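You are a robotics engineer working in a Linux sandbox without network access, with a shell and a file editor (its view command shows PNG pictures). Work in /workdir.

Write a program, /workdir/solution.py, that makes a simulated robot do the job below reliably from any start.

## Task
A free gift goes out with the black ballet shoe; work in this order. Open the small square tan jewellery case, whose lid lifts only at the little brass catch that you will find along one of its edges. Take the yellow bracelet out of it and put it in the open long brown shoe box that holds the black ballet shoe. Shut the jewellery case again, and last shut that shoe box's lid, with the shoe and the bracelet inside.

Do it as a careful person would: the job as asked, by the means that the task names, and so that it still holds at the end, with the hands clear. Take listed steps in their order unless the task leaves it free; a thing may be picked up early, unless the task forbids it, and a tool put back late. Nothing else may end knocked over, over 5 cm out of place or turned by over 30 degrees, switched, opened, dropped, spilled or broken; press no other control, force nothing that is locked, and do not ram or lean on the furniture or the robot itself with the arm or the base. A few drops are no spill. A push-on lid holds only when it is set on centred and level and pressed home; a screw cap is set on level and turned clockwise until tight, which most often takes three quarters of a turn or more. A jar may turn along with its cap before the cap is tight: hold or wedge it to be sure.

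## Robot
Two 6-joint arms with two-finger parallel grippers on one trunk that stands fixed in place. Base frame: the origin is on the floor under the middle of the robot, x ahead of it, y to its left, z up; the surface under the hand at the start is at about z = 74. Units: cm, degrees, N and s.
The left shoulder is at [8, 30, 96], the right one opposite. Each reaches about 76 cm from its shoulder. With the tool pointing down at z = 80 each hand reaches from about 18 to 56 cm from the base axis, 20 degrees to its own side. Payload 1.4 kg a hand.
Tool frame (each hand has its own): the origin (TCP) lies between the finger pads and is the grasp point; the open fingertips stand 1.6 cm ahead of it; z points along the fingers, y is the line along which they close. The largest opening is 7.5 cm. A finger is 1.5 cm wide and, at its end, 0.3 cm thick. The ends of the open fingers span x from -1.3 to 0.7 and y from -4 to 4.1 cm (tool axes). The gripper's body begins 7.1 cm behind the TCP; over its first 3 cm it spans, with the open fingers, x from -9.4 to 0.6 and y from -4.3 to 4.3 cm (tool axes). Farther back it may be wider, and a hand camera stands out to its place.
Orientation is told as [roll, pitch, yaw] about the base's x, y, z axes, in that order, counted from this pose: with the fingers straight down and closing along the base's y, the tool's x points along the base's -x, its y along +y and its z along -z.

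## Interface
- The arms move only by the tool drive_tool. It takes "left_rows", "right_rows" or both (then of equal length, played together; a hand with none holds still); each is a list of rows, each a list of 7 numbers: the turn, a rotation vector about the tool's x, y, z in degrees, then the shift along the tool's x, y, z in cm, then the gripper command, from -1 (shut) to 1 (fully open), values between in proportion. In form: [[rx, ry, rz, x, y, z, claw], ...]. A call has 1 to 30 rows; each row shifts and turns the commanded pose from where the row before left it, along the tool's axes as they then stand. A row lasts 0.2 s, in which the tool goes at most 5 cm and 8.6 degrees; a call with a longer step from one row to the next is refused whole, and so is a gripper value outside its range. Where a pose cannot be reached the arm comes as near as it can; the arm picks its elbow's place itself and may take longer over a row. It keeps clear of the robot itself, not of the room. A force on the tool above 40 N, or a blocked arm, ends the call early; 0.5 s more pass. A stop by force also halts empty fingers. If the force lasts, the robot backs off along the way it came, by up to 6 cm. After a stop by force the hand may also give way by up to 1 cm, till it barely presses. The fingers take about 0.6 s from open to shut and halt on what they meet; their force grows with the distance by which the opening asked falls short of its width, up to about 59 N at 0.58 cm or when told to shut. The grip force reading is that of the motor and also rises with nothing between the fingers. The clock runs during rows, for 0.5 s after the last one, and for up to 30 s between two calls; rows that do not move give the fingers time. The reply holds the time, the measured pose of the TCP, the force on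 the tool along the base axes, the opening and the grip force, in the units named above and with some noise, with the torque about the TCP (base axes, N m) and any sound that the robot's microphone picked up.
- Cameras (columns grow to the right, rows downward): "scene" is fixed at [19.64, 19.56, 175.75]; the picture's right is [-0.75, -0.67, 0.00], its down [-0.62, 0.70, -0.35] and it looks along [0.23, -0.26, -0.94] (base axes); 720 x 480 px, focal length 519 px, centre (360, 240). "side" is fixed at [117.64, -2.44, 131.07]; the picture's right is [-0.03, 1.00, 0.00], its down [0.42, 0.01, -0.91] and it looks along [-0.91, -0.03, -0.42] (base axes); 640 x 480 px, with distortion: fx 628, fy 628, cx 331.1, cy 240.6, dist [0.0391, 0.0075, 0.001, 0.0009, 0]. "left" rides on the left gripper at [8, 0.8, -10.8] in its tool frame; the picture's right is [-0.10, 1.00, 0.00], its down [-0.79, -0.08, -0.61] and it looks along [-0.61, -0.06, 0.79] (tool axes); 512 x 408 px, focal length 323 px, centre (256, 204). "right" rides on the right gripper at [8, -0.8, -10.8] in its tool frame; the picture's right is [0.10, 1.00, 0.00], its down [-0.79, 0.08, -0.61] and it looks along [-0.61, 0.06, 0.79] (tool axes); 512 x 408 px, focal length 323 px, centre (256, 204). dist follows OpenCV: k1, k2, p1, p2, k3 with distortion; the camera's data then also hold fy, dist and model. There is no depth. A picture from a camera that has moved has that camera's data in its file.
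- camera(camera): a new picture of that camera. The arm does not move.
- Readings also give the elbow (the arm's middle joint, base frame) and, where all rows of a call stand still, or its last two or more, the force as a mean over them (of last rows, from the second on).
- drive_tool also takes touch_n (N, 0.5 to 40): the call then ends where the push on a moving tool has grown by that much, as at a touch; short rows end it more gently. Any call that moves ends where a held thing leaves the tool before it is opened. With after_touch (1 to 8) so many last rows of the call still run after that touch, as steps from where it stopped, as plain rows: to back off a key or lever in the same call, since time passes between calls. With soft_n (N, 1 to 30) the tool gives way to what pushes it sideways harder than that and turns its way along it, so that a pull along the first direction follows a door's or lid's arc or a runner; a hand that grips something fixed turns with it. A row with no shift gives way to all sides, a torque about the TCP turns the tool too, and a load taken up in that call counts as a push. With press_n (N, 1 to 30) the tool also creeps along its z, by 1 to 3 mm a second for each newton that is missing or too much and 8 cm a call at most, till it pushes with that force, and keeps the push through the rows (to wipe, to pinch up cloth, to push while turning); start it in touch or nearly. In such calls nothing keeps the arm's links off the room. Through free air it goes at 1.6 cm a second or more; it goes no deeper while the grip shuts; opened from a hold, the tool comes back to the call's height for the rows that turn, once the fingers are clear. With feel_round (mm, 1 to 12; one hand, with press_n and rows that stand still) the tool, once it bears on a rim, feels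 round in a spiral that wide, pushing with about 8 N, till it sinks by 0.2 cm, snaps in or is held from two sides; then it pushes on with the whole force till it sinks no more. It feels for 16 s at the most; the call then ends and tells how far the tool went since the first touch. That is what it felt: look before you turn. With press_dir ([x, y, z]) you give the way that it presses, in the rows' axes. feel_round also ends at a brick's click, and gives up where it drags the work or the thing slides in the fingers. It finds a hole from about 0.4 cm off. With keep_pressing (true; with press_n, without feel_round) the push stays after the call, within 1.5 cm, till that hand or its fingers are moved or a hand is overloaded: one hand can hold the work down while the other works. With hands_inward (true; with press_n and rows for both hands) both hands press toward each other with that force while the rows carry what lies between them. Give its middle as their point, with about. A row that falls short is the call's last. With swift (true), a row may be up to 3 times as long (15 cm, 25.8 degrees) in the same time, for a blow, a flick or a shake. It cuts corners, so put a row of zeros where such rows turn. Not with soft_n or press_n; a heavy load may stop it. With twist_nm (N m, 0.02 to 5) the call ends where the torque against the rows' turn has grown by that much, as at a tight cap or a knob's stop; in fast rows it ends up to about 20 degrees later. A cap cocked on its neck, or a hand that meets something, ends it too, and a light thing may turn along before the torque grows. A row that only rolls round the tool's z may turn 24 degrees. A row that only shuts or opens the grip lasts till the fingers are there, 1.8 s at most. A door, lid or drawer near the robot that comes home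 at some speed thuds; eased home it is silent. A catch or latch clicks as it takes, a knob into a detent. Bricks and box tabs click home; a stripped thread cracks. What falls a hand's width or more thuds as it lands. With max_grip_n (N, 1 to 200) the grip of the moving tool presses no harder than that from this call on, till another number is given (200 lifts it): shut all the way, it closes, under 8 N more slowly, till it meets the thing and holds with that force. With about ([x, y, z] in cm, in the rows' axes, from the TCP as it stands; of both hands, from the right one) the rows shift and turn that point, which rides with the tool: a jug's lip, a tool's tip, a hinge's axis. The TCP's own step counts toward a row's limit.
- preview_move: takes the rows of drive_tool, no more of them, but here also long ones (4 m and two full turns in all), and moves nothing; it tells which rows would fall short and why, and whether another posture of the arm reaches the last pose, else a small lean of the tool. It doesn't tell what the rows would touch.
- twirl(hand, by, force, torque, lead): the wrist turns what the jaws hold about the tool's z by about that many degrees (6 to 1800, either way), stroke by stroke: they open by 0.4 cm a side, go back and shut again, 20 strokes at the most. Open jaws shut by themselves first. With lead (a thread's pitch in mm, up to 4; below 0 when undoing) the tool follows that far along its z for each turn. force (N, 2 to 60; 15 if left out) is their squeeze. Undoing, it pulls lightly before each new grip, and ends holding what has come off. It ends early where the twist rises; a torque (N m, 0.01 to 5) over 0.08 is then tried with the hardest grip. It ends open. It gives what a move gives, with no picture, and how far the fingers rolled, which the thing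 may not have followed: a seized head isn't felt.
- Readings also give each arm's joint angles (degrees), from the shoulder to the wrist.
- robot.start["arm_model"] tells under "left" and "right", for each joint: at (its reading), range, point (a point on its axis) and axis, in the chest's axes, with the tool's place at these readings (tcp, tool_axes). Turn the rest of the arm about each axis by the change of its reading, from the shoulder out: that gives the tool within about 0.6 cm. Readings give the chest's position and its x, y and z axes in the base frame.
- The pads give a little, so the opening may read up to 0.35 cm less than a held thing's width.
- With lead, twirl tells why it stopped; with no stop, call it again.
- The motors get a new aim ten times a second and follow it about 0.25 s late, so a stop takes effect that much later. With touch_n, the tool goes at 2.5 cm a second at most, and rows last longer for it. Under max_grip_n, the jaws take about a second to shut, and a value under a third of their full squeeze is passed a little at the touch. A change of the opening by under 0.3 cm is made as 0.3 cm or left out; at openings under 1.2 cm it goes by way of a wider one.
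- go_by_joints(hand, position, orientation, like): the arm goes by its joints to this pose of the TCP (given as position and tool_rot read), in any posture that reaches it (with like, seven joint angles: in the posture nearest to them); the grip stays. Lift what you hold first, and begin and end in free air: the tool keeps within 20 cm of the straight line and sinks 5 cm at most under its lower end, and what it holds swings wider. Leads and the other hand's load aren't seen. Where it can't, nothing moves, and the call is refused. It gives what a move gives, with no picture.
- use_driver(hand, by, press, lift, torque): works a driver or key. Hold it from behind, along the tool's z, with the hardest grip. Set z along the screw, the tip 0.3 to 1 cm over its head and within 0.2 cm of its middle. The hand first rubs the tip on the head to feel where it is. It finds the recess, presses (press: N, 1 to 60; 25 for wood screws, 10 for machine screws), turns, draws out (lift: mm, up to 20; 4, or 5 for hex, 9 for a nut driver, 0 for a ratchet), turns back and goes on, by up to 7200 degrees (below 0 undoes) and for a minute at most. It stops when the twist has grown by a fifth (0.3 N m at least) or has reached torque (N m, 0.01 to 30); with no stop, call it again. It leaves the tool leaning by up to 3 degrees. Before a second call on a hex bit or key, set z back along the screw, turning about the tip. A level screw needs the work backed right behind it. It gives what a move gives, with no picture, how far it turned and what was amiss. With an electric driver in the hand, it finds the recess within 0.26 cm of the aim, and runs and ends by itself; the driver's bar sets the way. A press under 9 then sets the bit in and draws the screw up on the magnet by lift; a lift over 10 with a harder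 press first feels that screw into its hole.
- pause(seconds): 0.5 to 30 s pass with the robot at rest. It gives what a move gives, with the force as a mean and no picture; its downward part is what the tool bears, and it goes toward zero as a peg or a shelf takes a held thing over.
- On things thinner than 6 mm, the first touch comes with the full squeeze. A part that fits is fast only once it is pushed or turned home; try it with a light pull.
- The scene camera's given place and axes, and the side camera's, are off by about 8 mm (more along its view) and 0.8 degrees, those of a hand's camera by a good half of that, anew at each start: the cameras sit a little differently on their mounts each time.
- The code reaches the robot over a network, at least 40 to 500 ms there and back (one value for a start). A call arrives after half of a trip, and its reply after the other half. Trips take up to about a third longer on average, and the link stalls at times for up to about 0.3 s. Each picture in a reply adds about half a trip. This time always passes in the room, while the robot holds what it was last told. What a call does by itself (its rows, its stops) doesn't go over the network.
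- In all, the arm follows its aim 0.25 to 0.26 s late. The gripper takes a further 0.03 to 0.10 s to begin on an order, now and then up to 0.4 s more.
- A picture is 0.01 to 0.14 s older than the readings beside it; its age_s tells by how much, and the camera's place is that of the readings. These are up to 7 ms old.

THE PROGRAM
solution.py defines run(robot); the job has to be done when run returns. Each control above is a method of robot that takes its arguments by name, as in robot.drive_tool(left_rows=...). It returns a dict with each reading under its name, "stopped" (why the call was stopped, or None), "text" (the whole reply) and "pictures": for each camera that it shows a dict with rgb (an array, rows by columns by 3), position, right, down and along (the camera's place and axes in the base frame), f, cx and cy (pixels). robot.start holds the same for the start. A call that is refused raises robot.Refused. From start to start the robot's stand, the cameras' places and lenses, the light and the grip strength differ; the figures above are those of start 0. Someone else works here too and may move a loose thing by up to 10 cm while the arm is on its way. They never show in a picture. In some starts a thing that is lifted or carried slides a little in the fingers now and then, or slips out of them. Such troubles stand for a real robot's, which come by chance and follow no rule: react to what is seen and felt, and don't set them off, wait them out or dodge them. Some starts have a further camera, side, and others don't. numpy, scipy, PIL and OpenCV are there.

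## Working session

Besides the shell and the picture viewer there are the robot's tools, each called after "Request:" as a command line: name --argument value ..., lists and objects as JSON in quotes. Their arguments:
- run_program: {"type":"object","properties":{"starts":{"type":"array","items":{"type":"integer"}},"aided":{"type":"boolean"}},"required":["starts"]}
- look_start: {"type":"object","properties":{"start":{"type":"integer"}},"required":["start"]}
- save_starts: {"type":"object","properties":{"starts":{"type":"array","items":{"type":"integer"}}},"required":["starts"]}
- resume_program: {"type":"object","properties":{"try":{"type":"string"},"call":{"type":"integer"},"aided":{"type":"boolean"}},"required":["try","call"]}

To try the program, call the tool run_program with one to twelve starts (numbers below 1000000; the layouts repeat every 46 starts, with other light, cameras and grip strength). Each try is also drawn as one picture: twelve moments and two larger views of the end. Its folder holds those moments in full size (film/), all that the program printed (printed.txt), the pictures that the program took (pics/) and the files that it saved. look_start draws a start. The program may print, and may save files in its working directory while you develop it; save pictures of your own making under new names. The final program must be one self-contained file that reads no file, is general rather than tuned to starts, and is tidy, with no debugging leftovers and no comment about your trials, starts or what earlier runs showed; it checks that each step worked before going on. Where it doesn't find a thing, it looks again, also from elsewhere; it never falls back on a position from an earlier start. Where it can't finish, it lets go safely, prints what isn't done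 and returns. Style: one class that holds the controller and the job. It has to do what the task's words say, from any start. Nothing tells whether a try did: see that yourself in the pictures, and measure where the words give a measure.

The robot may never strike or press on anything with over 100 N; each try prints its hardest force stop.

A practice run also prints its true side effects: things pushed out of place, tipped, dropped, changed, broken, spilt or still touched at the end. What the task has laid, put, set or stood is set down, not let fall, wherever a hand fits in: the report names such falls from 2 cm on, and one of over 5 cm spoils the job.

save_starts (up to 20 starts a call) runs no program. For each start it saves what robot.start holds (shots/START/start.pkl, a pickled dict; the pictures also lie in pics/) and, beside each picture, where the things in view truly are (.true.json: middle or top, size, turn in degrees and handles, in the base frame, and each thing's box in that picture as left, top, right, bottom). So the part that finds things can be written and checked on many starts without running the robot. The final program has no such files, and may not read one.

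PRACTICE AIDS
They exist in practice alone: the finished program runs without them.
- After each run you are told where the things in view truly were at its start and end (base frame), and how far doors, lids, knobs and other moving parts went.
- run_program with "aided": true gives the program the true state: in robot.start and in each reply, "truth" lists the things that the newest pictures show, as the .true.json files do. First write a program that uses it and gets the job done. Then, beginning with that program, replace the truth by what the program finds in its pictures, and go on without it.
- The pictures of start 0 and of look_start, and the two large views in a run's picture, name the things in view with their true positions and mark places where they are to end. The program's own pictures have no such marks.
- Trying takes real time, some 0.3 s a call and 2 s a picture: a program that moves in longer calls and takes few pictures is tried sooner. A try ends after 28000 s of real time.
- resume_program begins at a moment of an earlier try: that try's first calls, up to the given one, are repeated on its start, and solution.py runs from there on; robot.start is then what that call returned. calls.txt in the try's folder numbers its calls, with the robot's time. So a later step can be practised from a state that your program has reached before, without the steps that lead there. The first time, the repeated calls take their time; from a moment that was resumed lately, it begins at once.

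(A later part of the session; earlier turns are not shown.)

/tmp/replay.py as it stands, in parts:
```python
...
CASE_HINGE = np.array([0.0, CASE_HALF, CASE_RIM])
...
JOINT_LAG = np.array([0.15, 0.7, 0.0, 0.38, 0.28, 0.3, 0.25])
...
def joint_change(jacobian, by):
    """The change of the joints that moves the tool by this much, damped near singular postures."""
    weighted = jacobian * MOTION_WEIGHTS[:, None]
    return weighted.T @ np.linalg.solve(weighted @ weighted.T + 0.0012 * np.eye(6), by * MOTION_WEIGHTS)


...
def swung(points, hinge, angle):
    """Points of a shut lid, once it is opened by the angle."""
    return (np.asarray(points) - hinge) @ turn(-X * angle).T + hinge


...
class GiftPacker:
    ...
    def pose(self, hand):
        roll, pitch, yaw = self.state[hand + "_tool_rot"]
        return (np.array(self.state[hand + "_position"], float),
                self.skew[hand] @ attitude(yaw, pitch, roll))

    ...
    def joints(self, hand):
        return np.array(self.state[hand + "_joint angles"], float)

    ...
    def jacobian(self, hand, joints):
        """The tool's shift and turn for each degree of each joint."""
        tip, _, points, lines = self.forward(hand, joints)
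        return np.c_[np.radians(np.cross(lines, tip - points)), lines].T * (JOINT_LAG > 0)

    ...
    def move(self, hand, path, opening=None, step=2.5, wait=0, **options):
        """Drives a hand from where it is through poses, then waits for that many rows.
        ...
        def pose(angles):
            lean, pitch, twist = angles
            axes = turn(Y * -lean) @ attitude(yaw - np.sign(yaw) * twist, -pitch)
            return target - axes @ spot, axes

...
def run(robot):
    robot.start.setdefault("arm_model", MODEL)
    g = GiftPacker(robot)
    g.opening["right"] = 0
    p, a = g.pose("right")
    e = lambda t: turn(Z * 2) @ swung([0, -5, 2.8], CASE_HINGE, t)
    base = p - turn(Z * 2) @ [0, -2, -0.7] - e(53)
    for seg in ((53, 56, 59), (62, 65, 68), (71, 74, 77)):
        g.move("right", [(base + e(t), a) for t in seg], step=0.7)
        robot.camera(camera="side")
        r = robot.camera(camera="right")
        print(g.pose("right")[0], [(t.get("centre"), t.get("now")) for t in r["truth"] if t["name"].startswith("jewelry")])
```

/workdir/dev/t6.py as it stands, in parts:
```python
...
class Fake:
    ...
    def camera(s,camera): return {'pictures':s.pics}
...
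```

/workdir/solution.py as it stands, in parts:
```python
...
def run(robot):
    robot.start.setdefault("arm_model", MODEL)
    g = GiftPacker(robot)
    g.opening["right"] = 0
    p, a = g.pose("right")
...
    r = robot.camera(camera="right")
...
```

```bash
cd /workdir; cp /tmp/final_v2.py solution.py; wc -l runs/029_*/exp.txt; cat > /tmp/e.py <<'E'
import re,glob,sys,numpy as np
for f in sorted(glob.glob(f'/workdir/runs/{int(sys.argv[1]):03d}_*/exp.txt')):
    A=np.array([[float(x) for x in re.findall(r'-?\d+\.?\d*',l)] for l in open(f)])
    for p in np.unique(A[:,0]):
        B=A[A[:,0]==p]; d=np.hypot(B[:,6],B[:,7])
        print(f[14:27],p,len(B),'lid0',B[:,4].min(),B[:,4].max(),'gain',(B[:,5]-B[:,4]).min().round(),(B[:,5]-B[:,4]).max().round(),'slid>0.15:',B[d>0.15][:,[1,3,4,5,7]].tolist())
E
python3 /tmp/e.py 29
```

```text
  40 runs/029_start125/exp.txt
  40 runs/029_start130/exp.txt
  40 runs/029_start138/exp.txt
 120 total
029_start125/ 55.0 20 lid0 40.4 61.0 gain 15.0 24.0 slid>0.15: []
029_start125/ 68.0 20 lid0 41.4 59.4 gain 15.0 23.0 slid>0.15: []
029_start130/ 55.0 20 lid0 31.9 58.4 gain 12.0 18.0 slid>0.15: [[-0.4, 0.8, 35.5, 48.3, 0.3], [-1.2, -0.5, 31.9, 46.6, 0.4], [0.6, -0.3, 35.0, 49.2, 0.2], [0.4, -0.6, 36.6, 51.2, 0.3]]
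029_start130/ 68.0 20 lid0 33.4 59.0 gain 11.0 23.0 slid>0.15: [[-0.4, 0.7, 37.5, 48.4, 0.6]]
029_start138/ 55.0 20 lid0 36.8 55.8 gain 14.0 21.0 slid>0.15: [[0.4, -0.6, 37.1, 52.2, 0.2], [-1.0, -0.6, 51.1, 67.3, 0.2], [0.1, 0.4, 36.8, 51.9, 0.2], [-0.0, 0.7, 37.9, 52.2, 0.2]]
029_start138/ 68.0 20 lid0 39.0 59.7 gain 7.0 24.0 slid>0.15: []
```

```bash
cd /workdir; python3 - <<'E'
s=open('/tmp/replay.py').read()
s=s[:s.index('    e = lambda t')]+'''    g.lead["right"] = np.clip(3 * joint_change(g.jacobian("right", g.joints("right")), np.array([0, 3, -3.7, 0, 0, 0])), -JOINT_LAG, JOINT_LAG)
    e = lambda t: swung([0, -5, 2.8], CASE_HINGE, t)
    base = np.array([53.3, -19.95, 85.6]) - e(98)
    print(base + e(53) + [0, -2, -0.7], p)
    g.move("right", [(base + e(t), a) for t in np.arange(53, 99, 3.0)], step=0.7)
    r = robot.camera(camera="right")
    print(g.pose("right")[0], g.state["text"][:200], [(t.get("centre"), t.get("now")) for t in r["truth"] if t["name"].startswith("jewelry")])
'''
open('solution.py','w').write(s)
E
python3 -m py_compile solution.py
```

```text
(no output)
```

Request:
resume_program --try "023_start138" --call 25 --aided true

```text
start 138: the program ran to its end; ended at 43 s after 2 calls; force stops 0; side effects: jewel case lid is still touched; picture: runs/030_start138/film.png
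truly, at the start (base frame, cm): jewelry case lid middle [53.0, -25.1, 78.0], turned to -0.0 degrees (shut 0.0, open 100.0); long shoe box top [46.9, 11.2, 74.3], turned -96.0 degrees; long shoe box lid middle [46.0, 1.4, 90.6], turned to 120.0 degrees (shut 0.0, open 150.0); slide sandal middle [49.9, 25.4, 87.5], turned -91.0 degrees; jewelry case middle [53.0, -25.0, 75.4], turned 0.0 degrees; narrow shoe box lid middle [52.3, 25.6, 84.2], turned to -0.0 degrees (shut 0.0, open 150.0); narrow shoe box middle [52.3, 24.9, 79.1], turned -93.0 degrees; sneaker middle [54.3, 39.9, 92.8], turned -87.0 degrees; long shoe box middle [46.1, 11.3, 79.1], turned -96.0 degrees; ballet shoe middle [46.9, 10.9, 77.4], turned -90.0 degrees; small carton lid middle [55.8, 43.2, 86.8], turned to -0.0 degrees (shut 0.0, open 150.0); small carton middle [55.8, 44.0, 80.3], turned -89.0 degrees; UV shoe sanitizer start key middle [69.4, -52.0, 79.6], slid to -0.0 (shut 0.0, open 0.5)
truly, at the end (base frame, cm): jewelry case lid middle [52.8, -17.9, 81.7], turned to 96.1 degrees (shut 0.0, open 100.0); bracelet middle [53.1, -24.6, 74.9], turned -87.0 degrees; long shoe box top [46.9, 11.2, 74.3], turned -96.0 degrees; long shoe box lid middle [46.0, 1.4, 90.6], turned to 120.0 degrees (shut 0.0, open 150.0); jewelry case middle [53.1, -24.6, 75.4], turned 3.0 degrees; slide sandal middle [49.9, 25.4, 87.5], turned -91.0 degrees; long shoe box middle [46.1, 11.3, 79.1], turned -96.0 degrees; ballet shoe middle [46.9, 10.9, 77.4], turned -90.0 degrees; worn shoe box lid middle [78.0, 0.2, 84.2], turned to -0.0 degrees (shut 0.0, open 150.0); narrow shoe box lid middle [52.3, 25.6, 84.2], turned to -0.0 degrees (shut 0.0, open 150.0); jewelled sandal middle [79.2, 2.5, 86.7],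 turned -96.0 degrees; worn shoe box middle [78.8, 2.4, 79.1], turned -96.0 degrees; narrow shoe box middle [52.3, 24.9, 79.1], turned -93.0 degrees; UV shoe sanitizer start key middle [69.4, -52.0, 79.6], slid to -0.0 (shut 0.0, open 0.5); sneaker middle [54.3, 39.9, 92.8], turned -87.0 degrees; UV shoe sanitizer middle [88.2, -46.0, 81.7], turned -90.0 degrees
truly, parts that move: jewelry case lid turns from 0 (shut) to 100 (open) degrees: -0 at the start, -0 to 96.1 on the way, 96.1 at the end; long shoe box lid turns from 0 (shut) to 150 (open) degrees: 120 at the start, 120 to 120 on the way, 120 at the end; narrow shoe box lid turns from 0 (shut) to 150 (open) degrees: -0 at the start, -0 to -0 on the way, -0 at the end; small carton lid turns from 0 (shut) to 150 (open) degrees: -0 at the start, -0 to -0 on the way, -0 at the end; UV shoe sanitizer start key slides from 0 (shut) to 5 (open) mm: -0 at the start, -0 to -0 on the way, -0 at the end; worn shoe box lid turns from 0 (shut) to 150 (open) degrees: -0 at the start, -0 to -0 on the way, -0 at the end
[ 53.3        -29.35988124  82.98367441] [ 53.3  -28.97  83.02]
[ 53.16 -19.88  85.51] time: 43.3
left_position: [28.4, 11.94, 102.39]
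left_tool_rot: [-0.3, -20.5, -5.5]
left_ft_force: [0.2, -0.3, -0.6]
left_wrist_torque: [-0.01, 0.05, -0.02]
left_gripper_width: 7.51
left_grasp_force: 0 [([52.8, -17.9, 81.7], 96.1), ([53.1, -24.6, 75.4], None)]
```

```bash
cd /workdir; cp solution.py /tmp/replay2.py; cp /tmp/final_v2.py solution.py
```

```text
(no output)
```

```bash
cd /workdir/dev; ls; cat build.sh; cat ed.py; cat p_job.py
```

```text
build.sh
crop.py
dbg.py
e1.py
e2.py
e3.py
e4.py
ed.py
f_a.png
f_b.png
f_c.png
f_d.png
f_e.png
fing.pkl
hdr.py
key.sh
lib0.py
lib1.py
m1.png
m2.png
mont.py
offer.pkl
p_box_vis.py
p_case_vis.py
p_dev.py
p_exp.py
p_head.py
p_job.py
p_motion.py
pl.sh
rr.sh
summ.py
t1.py
t10.py
t11.py
t12.py
t13.py
t14.py
t15.py
t16.py
t17.py
t18.py
t19.py
t2.py
t20.py
t21.py
t22.py
t23.py
t24.py
t25.py
t26.py
t27.py
t28.py
t29.py
t3.py
t30.py
t31.py
t32.py
t33.py
t34.py
t35.py
t36.py
t37.py
t38.py
t39.py
t4.py
t40.py
t41.py
t42.py
t43.py
t44.py
t45.py
t46.py
t47.py
t5.py
t6.py
t7.py
t8.py
t9.py
vis0.py
vv.py
#!/bin/bash
# usage: build.sh tail-files...
cd /workdir
cat dev/p_head.py dev/p_motion.py dev/p_case_vis.py $( [ -f dev/p_box_vis.py ] && echo dev/p_box_vis.py ) dev/p_job.py > solution.py
for f in "$@"; do cat dev/$f.py >> solution.py; done
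python3 -m py_compile solution.py && wc -l solution.py
def sub(p, pairs):
    p='/workdir/dev/'+p+'.py';s=open(p).read()
    for a,b in pairs:
        assert s.count(a)==1,(p,a,s.count(a))
        s=s.replace(a,b)
    open(p,'w').write(s)

    # ---------------------------------------------------------------- finding things

    def find_box(self):
        """Searches the table for the open shoe box."""
        for view, middle, half in self.survey("left", 0):
            rough = self.search_box(view, middle, half)
            if rough is None:
                continue
            self.box = np.r_[rough.x[:2], TABLE_Z, rough.x[3:5]]
            self.withdraw("left")
            close = self.look_at_box()
            if not self.track_box(close, 2.0):
                continue
            # The fixed camera tells a heading better than the arm does.
            twist = wrap(rough.x[3] - self.box[3])
            if "tool" not in view and abs(twist) < 7:
                self.skew["left"] = turn(Z * twist) @ self.skew["left"]
                self.box[:3] = close["tool"] + turn(Z * twist) @ (self.box[:3] - close["tool"])
                self.box[3] += twist
            return
        raise RuntimeError("the open shoe box wasn't found")

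    def look_at_box(self):
        return self.look_at("left", placed(self.box, [0, 1, 8]), away(self.box), 40)

    def check_box(self):
        """Updates the open shoe box from a new look, and searches if it has gone."""
        if not self.track_box(self.look_at_box(), 1.5, swing=15):
            self.find_box()

    def find_case(self):
        """Searches the table for the case and, if it is shut, for the edge with its catch."""
        for (view, middle, half), yaw in zip(self.survey("right", 60), itertools.cycle((90, 0, 45, -60))):
            rough = self.search_case(view, middle, half)
            if rough is None:
                continue
            view = self.look_at("right", rough.x[:3] + Z * CASE_RIM, yaw, 30)
            fit = self.search_case(view, rough.x[:3], 14)
            if fit is None:
                continue
            yaw = fit.x[3] if fit.x[4] > 15 else self.catch_side(self.tilted(view, [*fit.x[5:], 0]), fit.x[:5])
            if yaw is not None:
                self.case = self.adopt("right", fit)
                self.case[3] = wrap(yaw)
                return
        raise RuntimeError("the jewellery case or its catch wasn't found")

    def check_case(self):
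        """Updates the case from a new look, and searches if it isn't where it was."""
        if self.case is not None:
            view = self.look_at("right", self.case[:3] + Z * CASE_RIM, self.case[3] + 90, 30)
            if self.track_case(view, range(0, 101, 12)):
                return
        self.find_case()

    def find_on_table(self):
        """The middle of a bracelet that has fallen on the table."""
        for view, middle, half in self.survey("right", 60):
            ring = self.search_ring(view, middle + Z * RING_WALL / 2, half)
            if ring is not None:
                ring = self.search_ring(self.look_at("right", ring, 60, 46), ring, 6)
            if ring is not None:
                return ring
        raise RuntimeError("the bracelet wasn't found")

    def bracelet_in_box(self):
        """Looks into the shoe box for the bracelet, and again from nearer if it isn't seen."""
        self.check_box()
        if self.shows_gold(self.view("left")):
            return True
        return any(self.shows_gold(self.look_at("left", placed(self.box, [x, -1, 6]), away(self.box), 36))
                   for x in (-9, 6))

    # ---------------------------------------------------------------- opening the case

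    def facing_case(self, leans, pitch, lid=0.0):
        """Tool axes that point at the case's front, leant and twisted for the arm's reach."""
        lean, twist = leans
        return turn(Z * self.case[3]) @ turn(X * -lid) @ turn(Y * -lean) @ attitude(90 - twist, -pitch)

    def lift_by_catch(self):
        """Pinches the catch by its ends and swings the lid part way open."""
        def pinch(leans, angle, offset=(0, 0, 0)):
            axes = self.facing_case(leans, 40, angle)
            return placed(self.case, swung(CATCH, CASE_HINGE, angle) + offset) - axes @ [-0.55, 0, 0.75], axes

        def poses(choice):
            return [pinch(choice[0], self.case[4], [0, -2, 7]), pinch(*choice), pinch(*choice, [0, -5, 0])]

        if self.case[4] < CASE_SHUT:
            self.case[4] = 0.0
        choices = itertools.product(least_first(range(0, 36, 5), (0, 6, 12, 18)), (55, 50, 45, 40))
        leans, last = self.choose("right", choices, poses, "open the jewellery case")
        self.travel("right", *poses((leans, last))[0], opening=5.0)
        for offset, slack in (([0, -1.5, 3.5], 1.0), ([0, -1.2, 0.3], 0.35)):
            self.arrive("right", *pinch(leans, self.case[4], offset), within=0.3)
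            require(self.track_case(self.view("right"), [self.case[4]], slack), "the jewellery case has moved")
        self.arrive("right", *pinch(leans, self.case[4]))
        require(abs(self.grip("right", 15) - CATCH_WIDTH) < 0.4, "the fingers missed the catch")
        (place, axes), hinge = self.pose("right"), placed(self.case, CASE_HINGE)
        spins = [turn(turn(Z * self.case[3]) @ X * -angle) for angle in np.arange(2.5, last - self.case[4] + 1, 2.5)]
        self.move("right", [(hinge + spin @ (place - hinge), spin @ axes) for spin in spins])
        self.spread("right", 5.0)
        self.shift("right", turn(Z * self.case[3]) @ Y * -5)

    def push_case_open(self):
        """Pushes the raised lid upright, at its catch, with the slanted edge of the shut fingers."""
        def touch(leans, angle, offset=(0, 0, 0)):
            axes = self.facing_case(leans, 55)
            edge = swung([0, -CASE_HALF, CASE_RIM], CASE_HINGE, angle)
            return placed(self.case, edge + offset) - axes @ [-1.5, 0, 0], axes

        def poses(leans):
            return [touch(leans, lid, [0, -5, 3]), touch(leans, 98), touch(leans, 97, [0, -5, 3])]

        lid = self.case[4]
        leans = self.choose("right", least_first(range(0, 41, 5), range(0, 51, 10)), poses, "open the jewellery case")
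        self.grip("right", 200)
        self.travel("right", *touch(leans, lid, [0, -5, 3]))
        self.move("right", [touch(leans, lid, [0, -2, -0.7])])
        self.move("right", [touch(leans, angle) for angle in np.arange(lid, 99, 3.0)], step=0.7)
        self.move("right", [touch(leans, 97, [0, -5, 3])])

    def open_case(self):
        self.check_case()
        if self.case[4] < CASE_RAISED:
            self.lift_by_catch()
            self.check_case()
            require(self.case[4] >= CASE_RAISED, "the lid didn't come up with the catch")
        if self.case[4] < CASE_OPEN:
            self.push_case_open()
            self.check_case()
        require(self.case[4] >= CASE_OPEN, "the jewellery case isn't wide open")

    # ---------------------------------------------------------------- moving the bracelet

    def pick_bracelet(self, ring):
        """Takes the lying bracelet by its wall, where there is most room for the right hand."""
        def grasp(choice, back):
            yaw, lean = choice
            axes = attitude(yaw, -lean)
            tip = ring - axes[:, 1] * RING_RADIUS - Z * RING_WALL / 2
            return tip - axes @ (FINGERTIP + Z * back), axes

        def rank(choice):
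            room = min(self.clearance(grasp(choice, back), in_case) for back in (0, 7, 15))
            return abs(choice[0] + 40) / 200 + choice[1] / 50 - min(room, 2.0)

        in_case = np.abs(local(self.case, ring)[:2]).max() < CASE_HALF
        choices = sorted(itertools.product(range(-90, 121, 10), range(10, 41, 5)), key=rank)
        choice = self.choose("right", choices, lambda choice: [grasp(choice, 0), grasp(choice, 15)],
                             "take the bracelet")
        self.travel("right", *grasp(choice, 15), opening=5.0)
        for back in (15, 7, 3.5):
            self.arrive("right", *grasp(choice, back), within=0.3)
            view = self.view("right")
            near = self.search_ring(view, ring, back / 4)
            ring, _, share = self.fit_ring(view, ring if near is None else near, np.eye(3), [1, 1, 0.4, 8, 8])
            require(share > 0.4, "the bracelet has moved")
        self.arrive("right", *grasp(choice, 3.2), opening=PICK_OPENING)
        self.arrive("right", *grasp(choice, 1.6))
        self.move("right", [grasp(choice, 0.3)], step=0.5)
        self.press_down("right", 3, 6)
        self.grip("right", 30)
        require(self.holds("right"), "the fingers missed the bracelet")
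        self.move("right", [grasp(choice, 5)], step=0.8)
        self.move("right", [grasp(choice, 15)])
        require(self.holds("right"), "the bracelet slipped out of the right hand")

    def measure_held(self, middle, axes):
        """Refines the middle and axes of the bracelet in the right hand, both in its tool frame."""
        place, tool = self.pose("right")
        seen, seen_axes, share = self.fit_ring(self.view("right"), place + tool @ middle, tool @ axes,
                                               [0.6, 0.6, 0.6, 15, 15])
        return ((seen - place) @ tool, tool.T @ seen_axes) if share > 0.45 else (middle, axes)

    def hand_over(self):
        """Passes the bracelet to the left hand, which takes it by its faces on the far side."""
        meeting = placed(self.box, swung([3, -BOX_HALF_WIDTH, BOX_RIM], BOX_HINGE, BOX_LID_OPEN) + [0, 5.5, 7])
        held, held_axes = self.measure_held(np.array([0, RING_RADIUS, 1.0]), self.pose("right")[1].T)

        def offer(angles):
            axes = attitude(*angles)
            return meeting - axes @ held, axes

        def take(giver, back, middle, ring_axes):
            across = -ring_axes[:, 2]
            ahead = unit(np.cross(across, np.cross(-giver[:, 1], across)))
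            axes = np.c_[np.cross(across, ahead), across, ahead]
            return middle - axes @ (RING_IN_LEFT + Z * back), axes

        def poses(angles):
            return [take(attitude(*angles), back, meeting, attitude(*angles) @ held_axes) for back in (7, -2)]

        choices = (angles for angles in itertools.product((5, 20, -10), (-45, -55, -35), (30, 40, 20, 50))
                   if self.solve("right", *offer(angles)) is not None)
        angles = self.choose("left", choices, poses, "take over the bracelet")
        self.travel("left", *poses(angles)[0], opening=6.0)
        before = self.view("left")
        self.travel("right", *offer(angles))
        require(self.holds("right"), "the bracelet slipped out of the right hand")
        held, held_axes = self.measure_held(held, held_axes)
        place, giver = self.pose("right")
        middle, ring_axes, share = self.fit_offered_ring(before, self.view("left"),
                                                         place + giver @ held, giver @ held_axes)
        require(share > 0.5, "the left hand doesn't see the bracelet")
        for back in (3, 0):
            self.arrive("left", *take(giver, back, middle, ring_axes), within=0.3)
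        self.grip("left", 30)
        require(self.holds("left"), "the left hand missed the bracelet")
        self.spread("right", 2.6)
        self.shift("right", -giver[:, 2] * 4)
        self.shift("right", -Y * 10)
        self.shift("left", Z * 3)
        self.shift("left", Y * 14)

    def set_down(self):
        """Stands the bracelet on the box's floor beside the shoe."""
        def pose(lean, height):
            tilt = turn(turn(Z * self.box[3]) @ X * 10 * np.sign(self.gap[1]))
            axes = tilt @ attitude(away(self.box), -lean)
            middle = placed(self.box, self.gap + Z * (RING_RADIUS + RING_WALL / 2)) + tilt @ Z * height
            return middle - axes @ RING_IN_LEFT, axes

        def look():
            require(self.holds("left"), "the bracelet slipped out of the left hand")
            require(self.track_box(self.view("left")), "the shoe box has moved")

        lean = self.choose("left", range(10, 41, 5), lambda lean: [pose(lean, 0), pose(lean, 23)], "lower the bracelet")
        self.travel("left", *pose(lean, 22))
        look()
        for height in (11.5, 6):
            self.arrive("left", *pose(lean, height), within=0.3)
            look()
            self.arrive("left", *pose(lean, height), within=0.3)
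        self.move("left", [pose(lean, 0.8)], step=0.6)
        self.press_down("left", 2, 7)
        self.spread("left", 1.9)
        self.move("left", [pose(lean, 3)], step=0.8)
        self.move("left", [pose(lean, 13)])

    def move_bracelet(self):
        if self.holds("right"):
            self.lay_down("right")
        if self.holds("left"):
            self.check_box()
        else:
            self.open_case()
            ring = self.search_ring(self.view("right"), self.case[:3] + Z * (CASE_FLOOR + RING_WALL / 2), 4)
            if ring is None and self.bracelet_in_box():
                return
            self.check_box()
            self.gap = self.widest_gap(self.view("left"), self.box)
            self.pick_bracelet(self.find_on_table() if ring is None else ring)
            self.hand_over()
        self.set_down()
        require(self.bracelet_in_box(), "the bracelet isn't seen in the shoe box")

    # ---------------------------------------------------------------- shutting the lids

    def push_shut(self, hand, state, track, hinge, edge, force):
        """Brings the shut fingers behind a lid, whose outer edge this is, and eases it home.

        track(view) updates the state from a view and tells whether it fitted.
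        """
        tilt = turn(turn(Z * state[3]) @ X * 15)
        top, contact, upright = swung(edge, hinge, state[4]), edge + Y * 2, state[4] > 45

        def pose(lean, point):
            axes = tilt @ attitude(away(state), -lean)
            return placed(state, point) - axes @ FINGERTIP, axes

        approach = [top + [0, -2, 4], top + [0, 4, 3.5], top + [0, 3.5, -2.2]][:3 if upright else 2]
        lean = self.choose(hand, range(10, 51, 5), lambda lean: [pose(lean, point) for point in approach + [contact]],
                           "shut a lid")
        self.grip(hand, 200)
        self.travel(hand, *pose(lean, approach[0]))
        require(not upright or track(self.view(hand)), "the lid has moved")
        self.move(hand, [pose(lean, point) for point in approach[1:]], step=1.5)
        arc = [swung(contact, hinge, angle) for angle in np.arange(state[4], 0, -3)]
        self.move(hand, [pose(lean, point) for point in arc + [contact - Z * 0.3]], step=0.7)
        self.press_down(hand, force, 8)
        miss = self.pose(hand)[0][2] - pose(lean, contact)[0][2]
        self.move(hand, [pose(lean, contact + Z * 12)])
        require(abs(miss) < 1.2, "the lid isn't felt at its shut height")

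    def shut_case(self):
        self.check_case()
        self.push_shut("right", self.case, lambda view: self.track_case(view, [self.case[4]]),
                       CASE_HINGE, np.array([0, -CASE_HALF, CASE_RIM + CASE_LID]), 15)
        self.check_case()
        require(self.case[4] < CASE_SHUT, "the jewellery case isn't shut")

    def shut_box(self):
        if self.shows_shoe(self.look_at_box()):
            self.check_box()
        else:
            self.box[4] = 0.0
        self.push_shut("left", self.box, self.track_box, BOX_HINGE, BOX_HINGE + [3, -BOX_LID_WIDTH, 0.2], 6)
        require(not self.shows_shoe(self.look_at_box()), "the shoe box isn't shut")

    # ---------------------------------------------------------------- the job

    def lay_down(self, hand):
        """Lowers the held bracelet till it rests, beside the case or in the shoe box, and lets go."""
        def pose(lean, height):
            axes = attitude(0, -lean)
            return spot + Z * height - axes @ FINGERTIP, axes

        spot = self.case[:3] + [-4, -16, 0] if hand == "right" else placed(self.box, [0, 0, BOX_RIM])
        lean = self.choose(hand, range(15, 46, 5), lambda lean: [pose(lean, 0), pose(lean, 15)], "let go safely")
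        self.travel(hand, *pose(lean, 15))
        for _ in range(3):
            self.press_down(hand, 2, 25)
        self.spread(hand, 2.6)
        self.park()

    def back_off(self):
        """Frees the hands of all but the bracelet and parks them."""
        stuck = self.opening["right"] == 0 and self.width("right") >= RING_GRIP[1]
        if stuck or all(map(self.holds, SIDE)):
            self.spread("right", min(self.width("right") + 1.7, OPEN))
        self.park()

    def let_go(self):
        for hand in filter(self.holds, SIDE):
            self.lay_down(hand)

    def attempt(self, action):
        """Runs an action and tells whether it worked."""
        try:
            action()
        except (RuntimeError, self.robot.Refused) as trouble:
            print(f"Trouble: {trouble}")
            return False
        return True

    def work(self):
        steps = [("find the shoe box", self.find_box),
                 ("open the jewellery case", self.open_case),
                 ("put the bracelet in the shoe box", self.move_bracelet),
                 ("shut the jewellery case", self.shut_case),
                 ("shut the shoe box", self.shut_box)]
        for number, (_, step) in enumerate(steps):
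            for _ in range(ATTEMPTS):
                if self.attempt(step):
                    break
                self.attempt(self.back_off)
            else:
                self.attempt(self.let_go)
                print("Not done:", ", ".join(name for name, _ in steps[number:]))
                return
        print("Done: the bracelet is in the shoe box, and both lids are shut.")


def run(robot):
    GiftPacker(robot).work()
```

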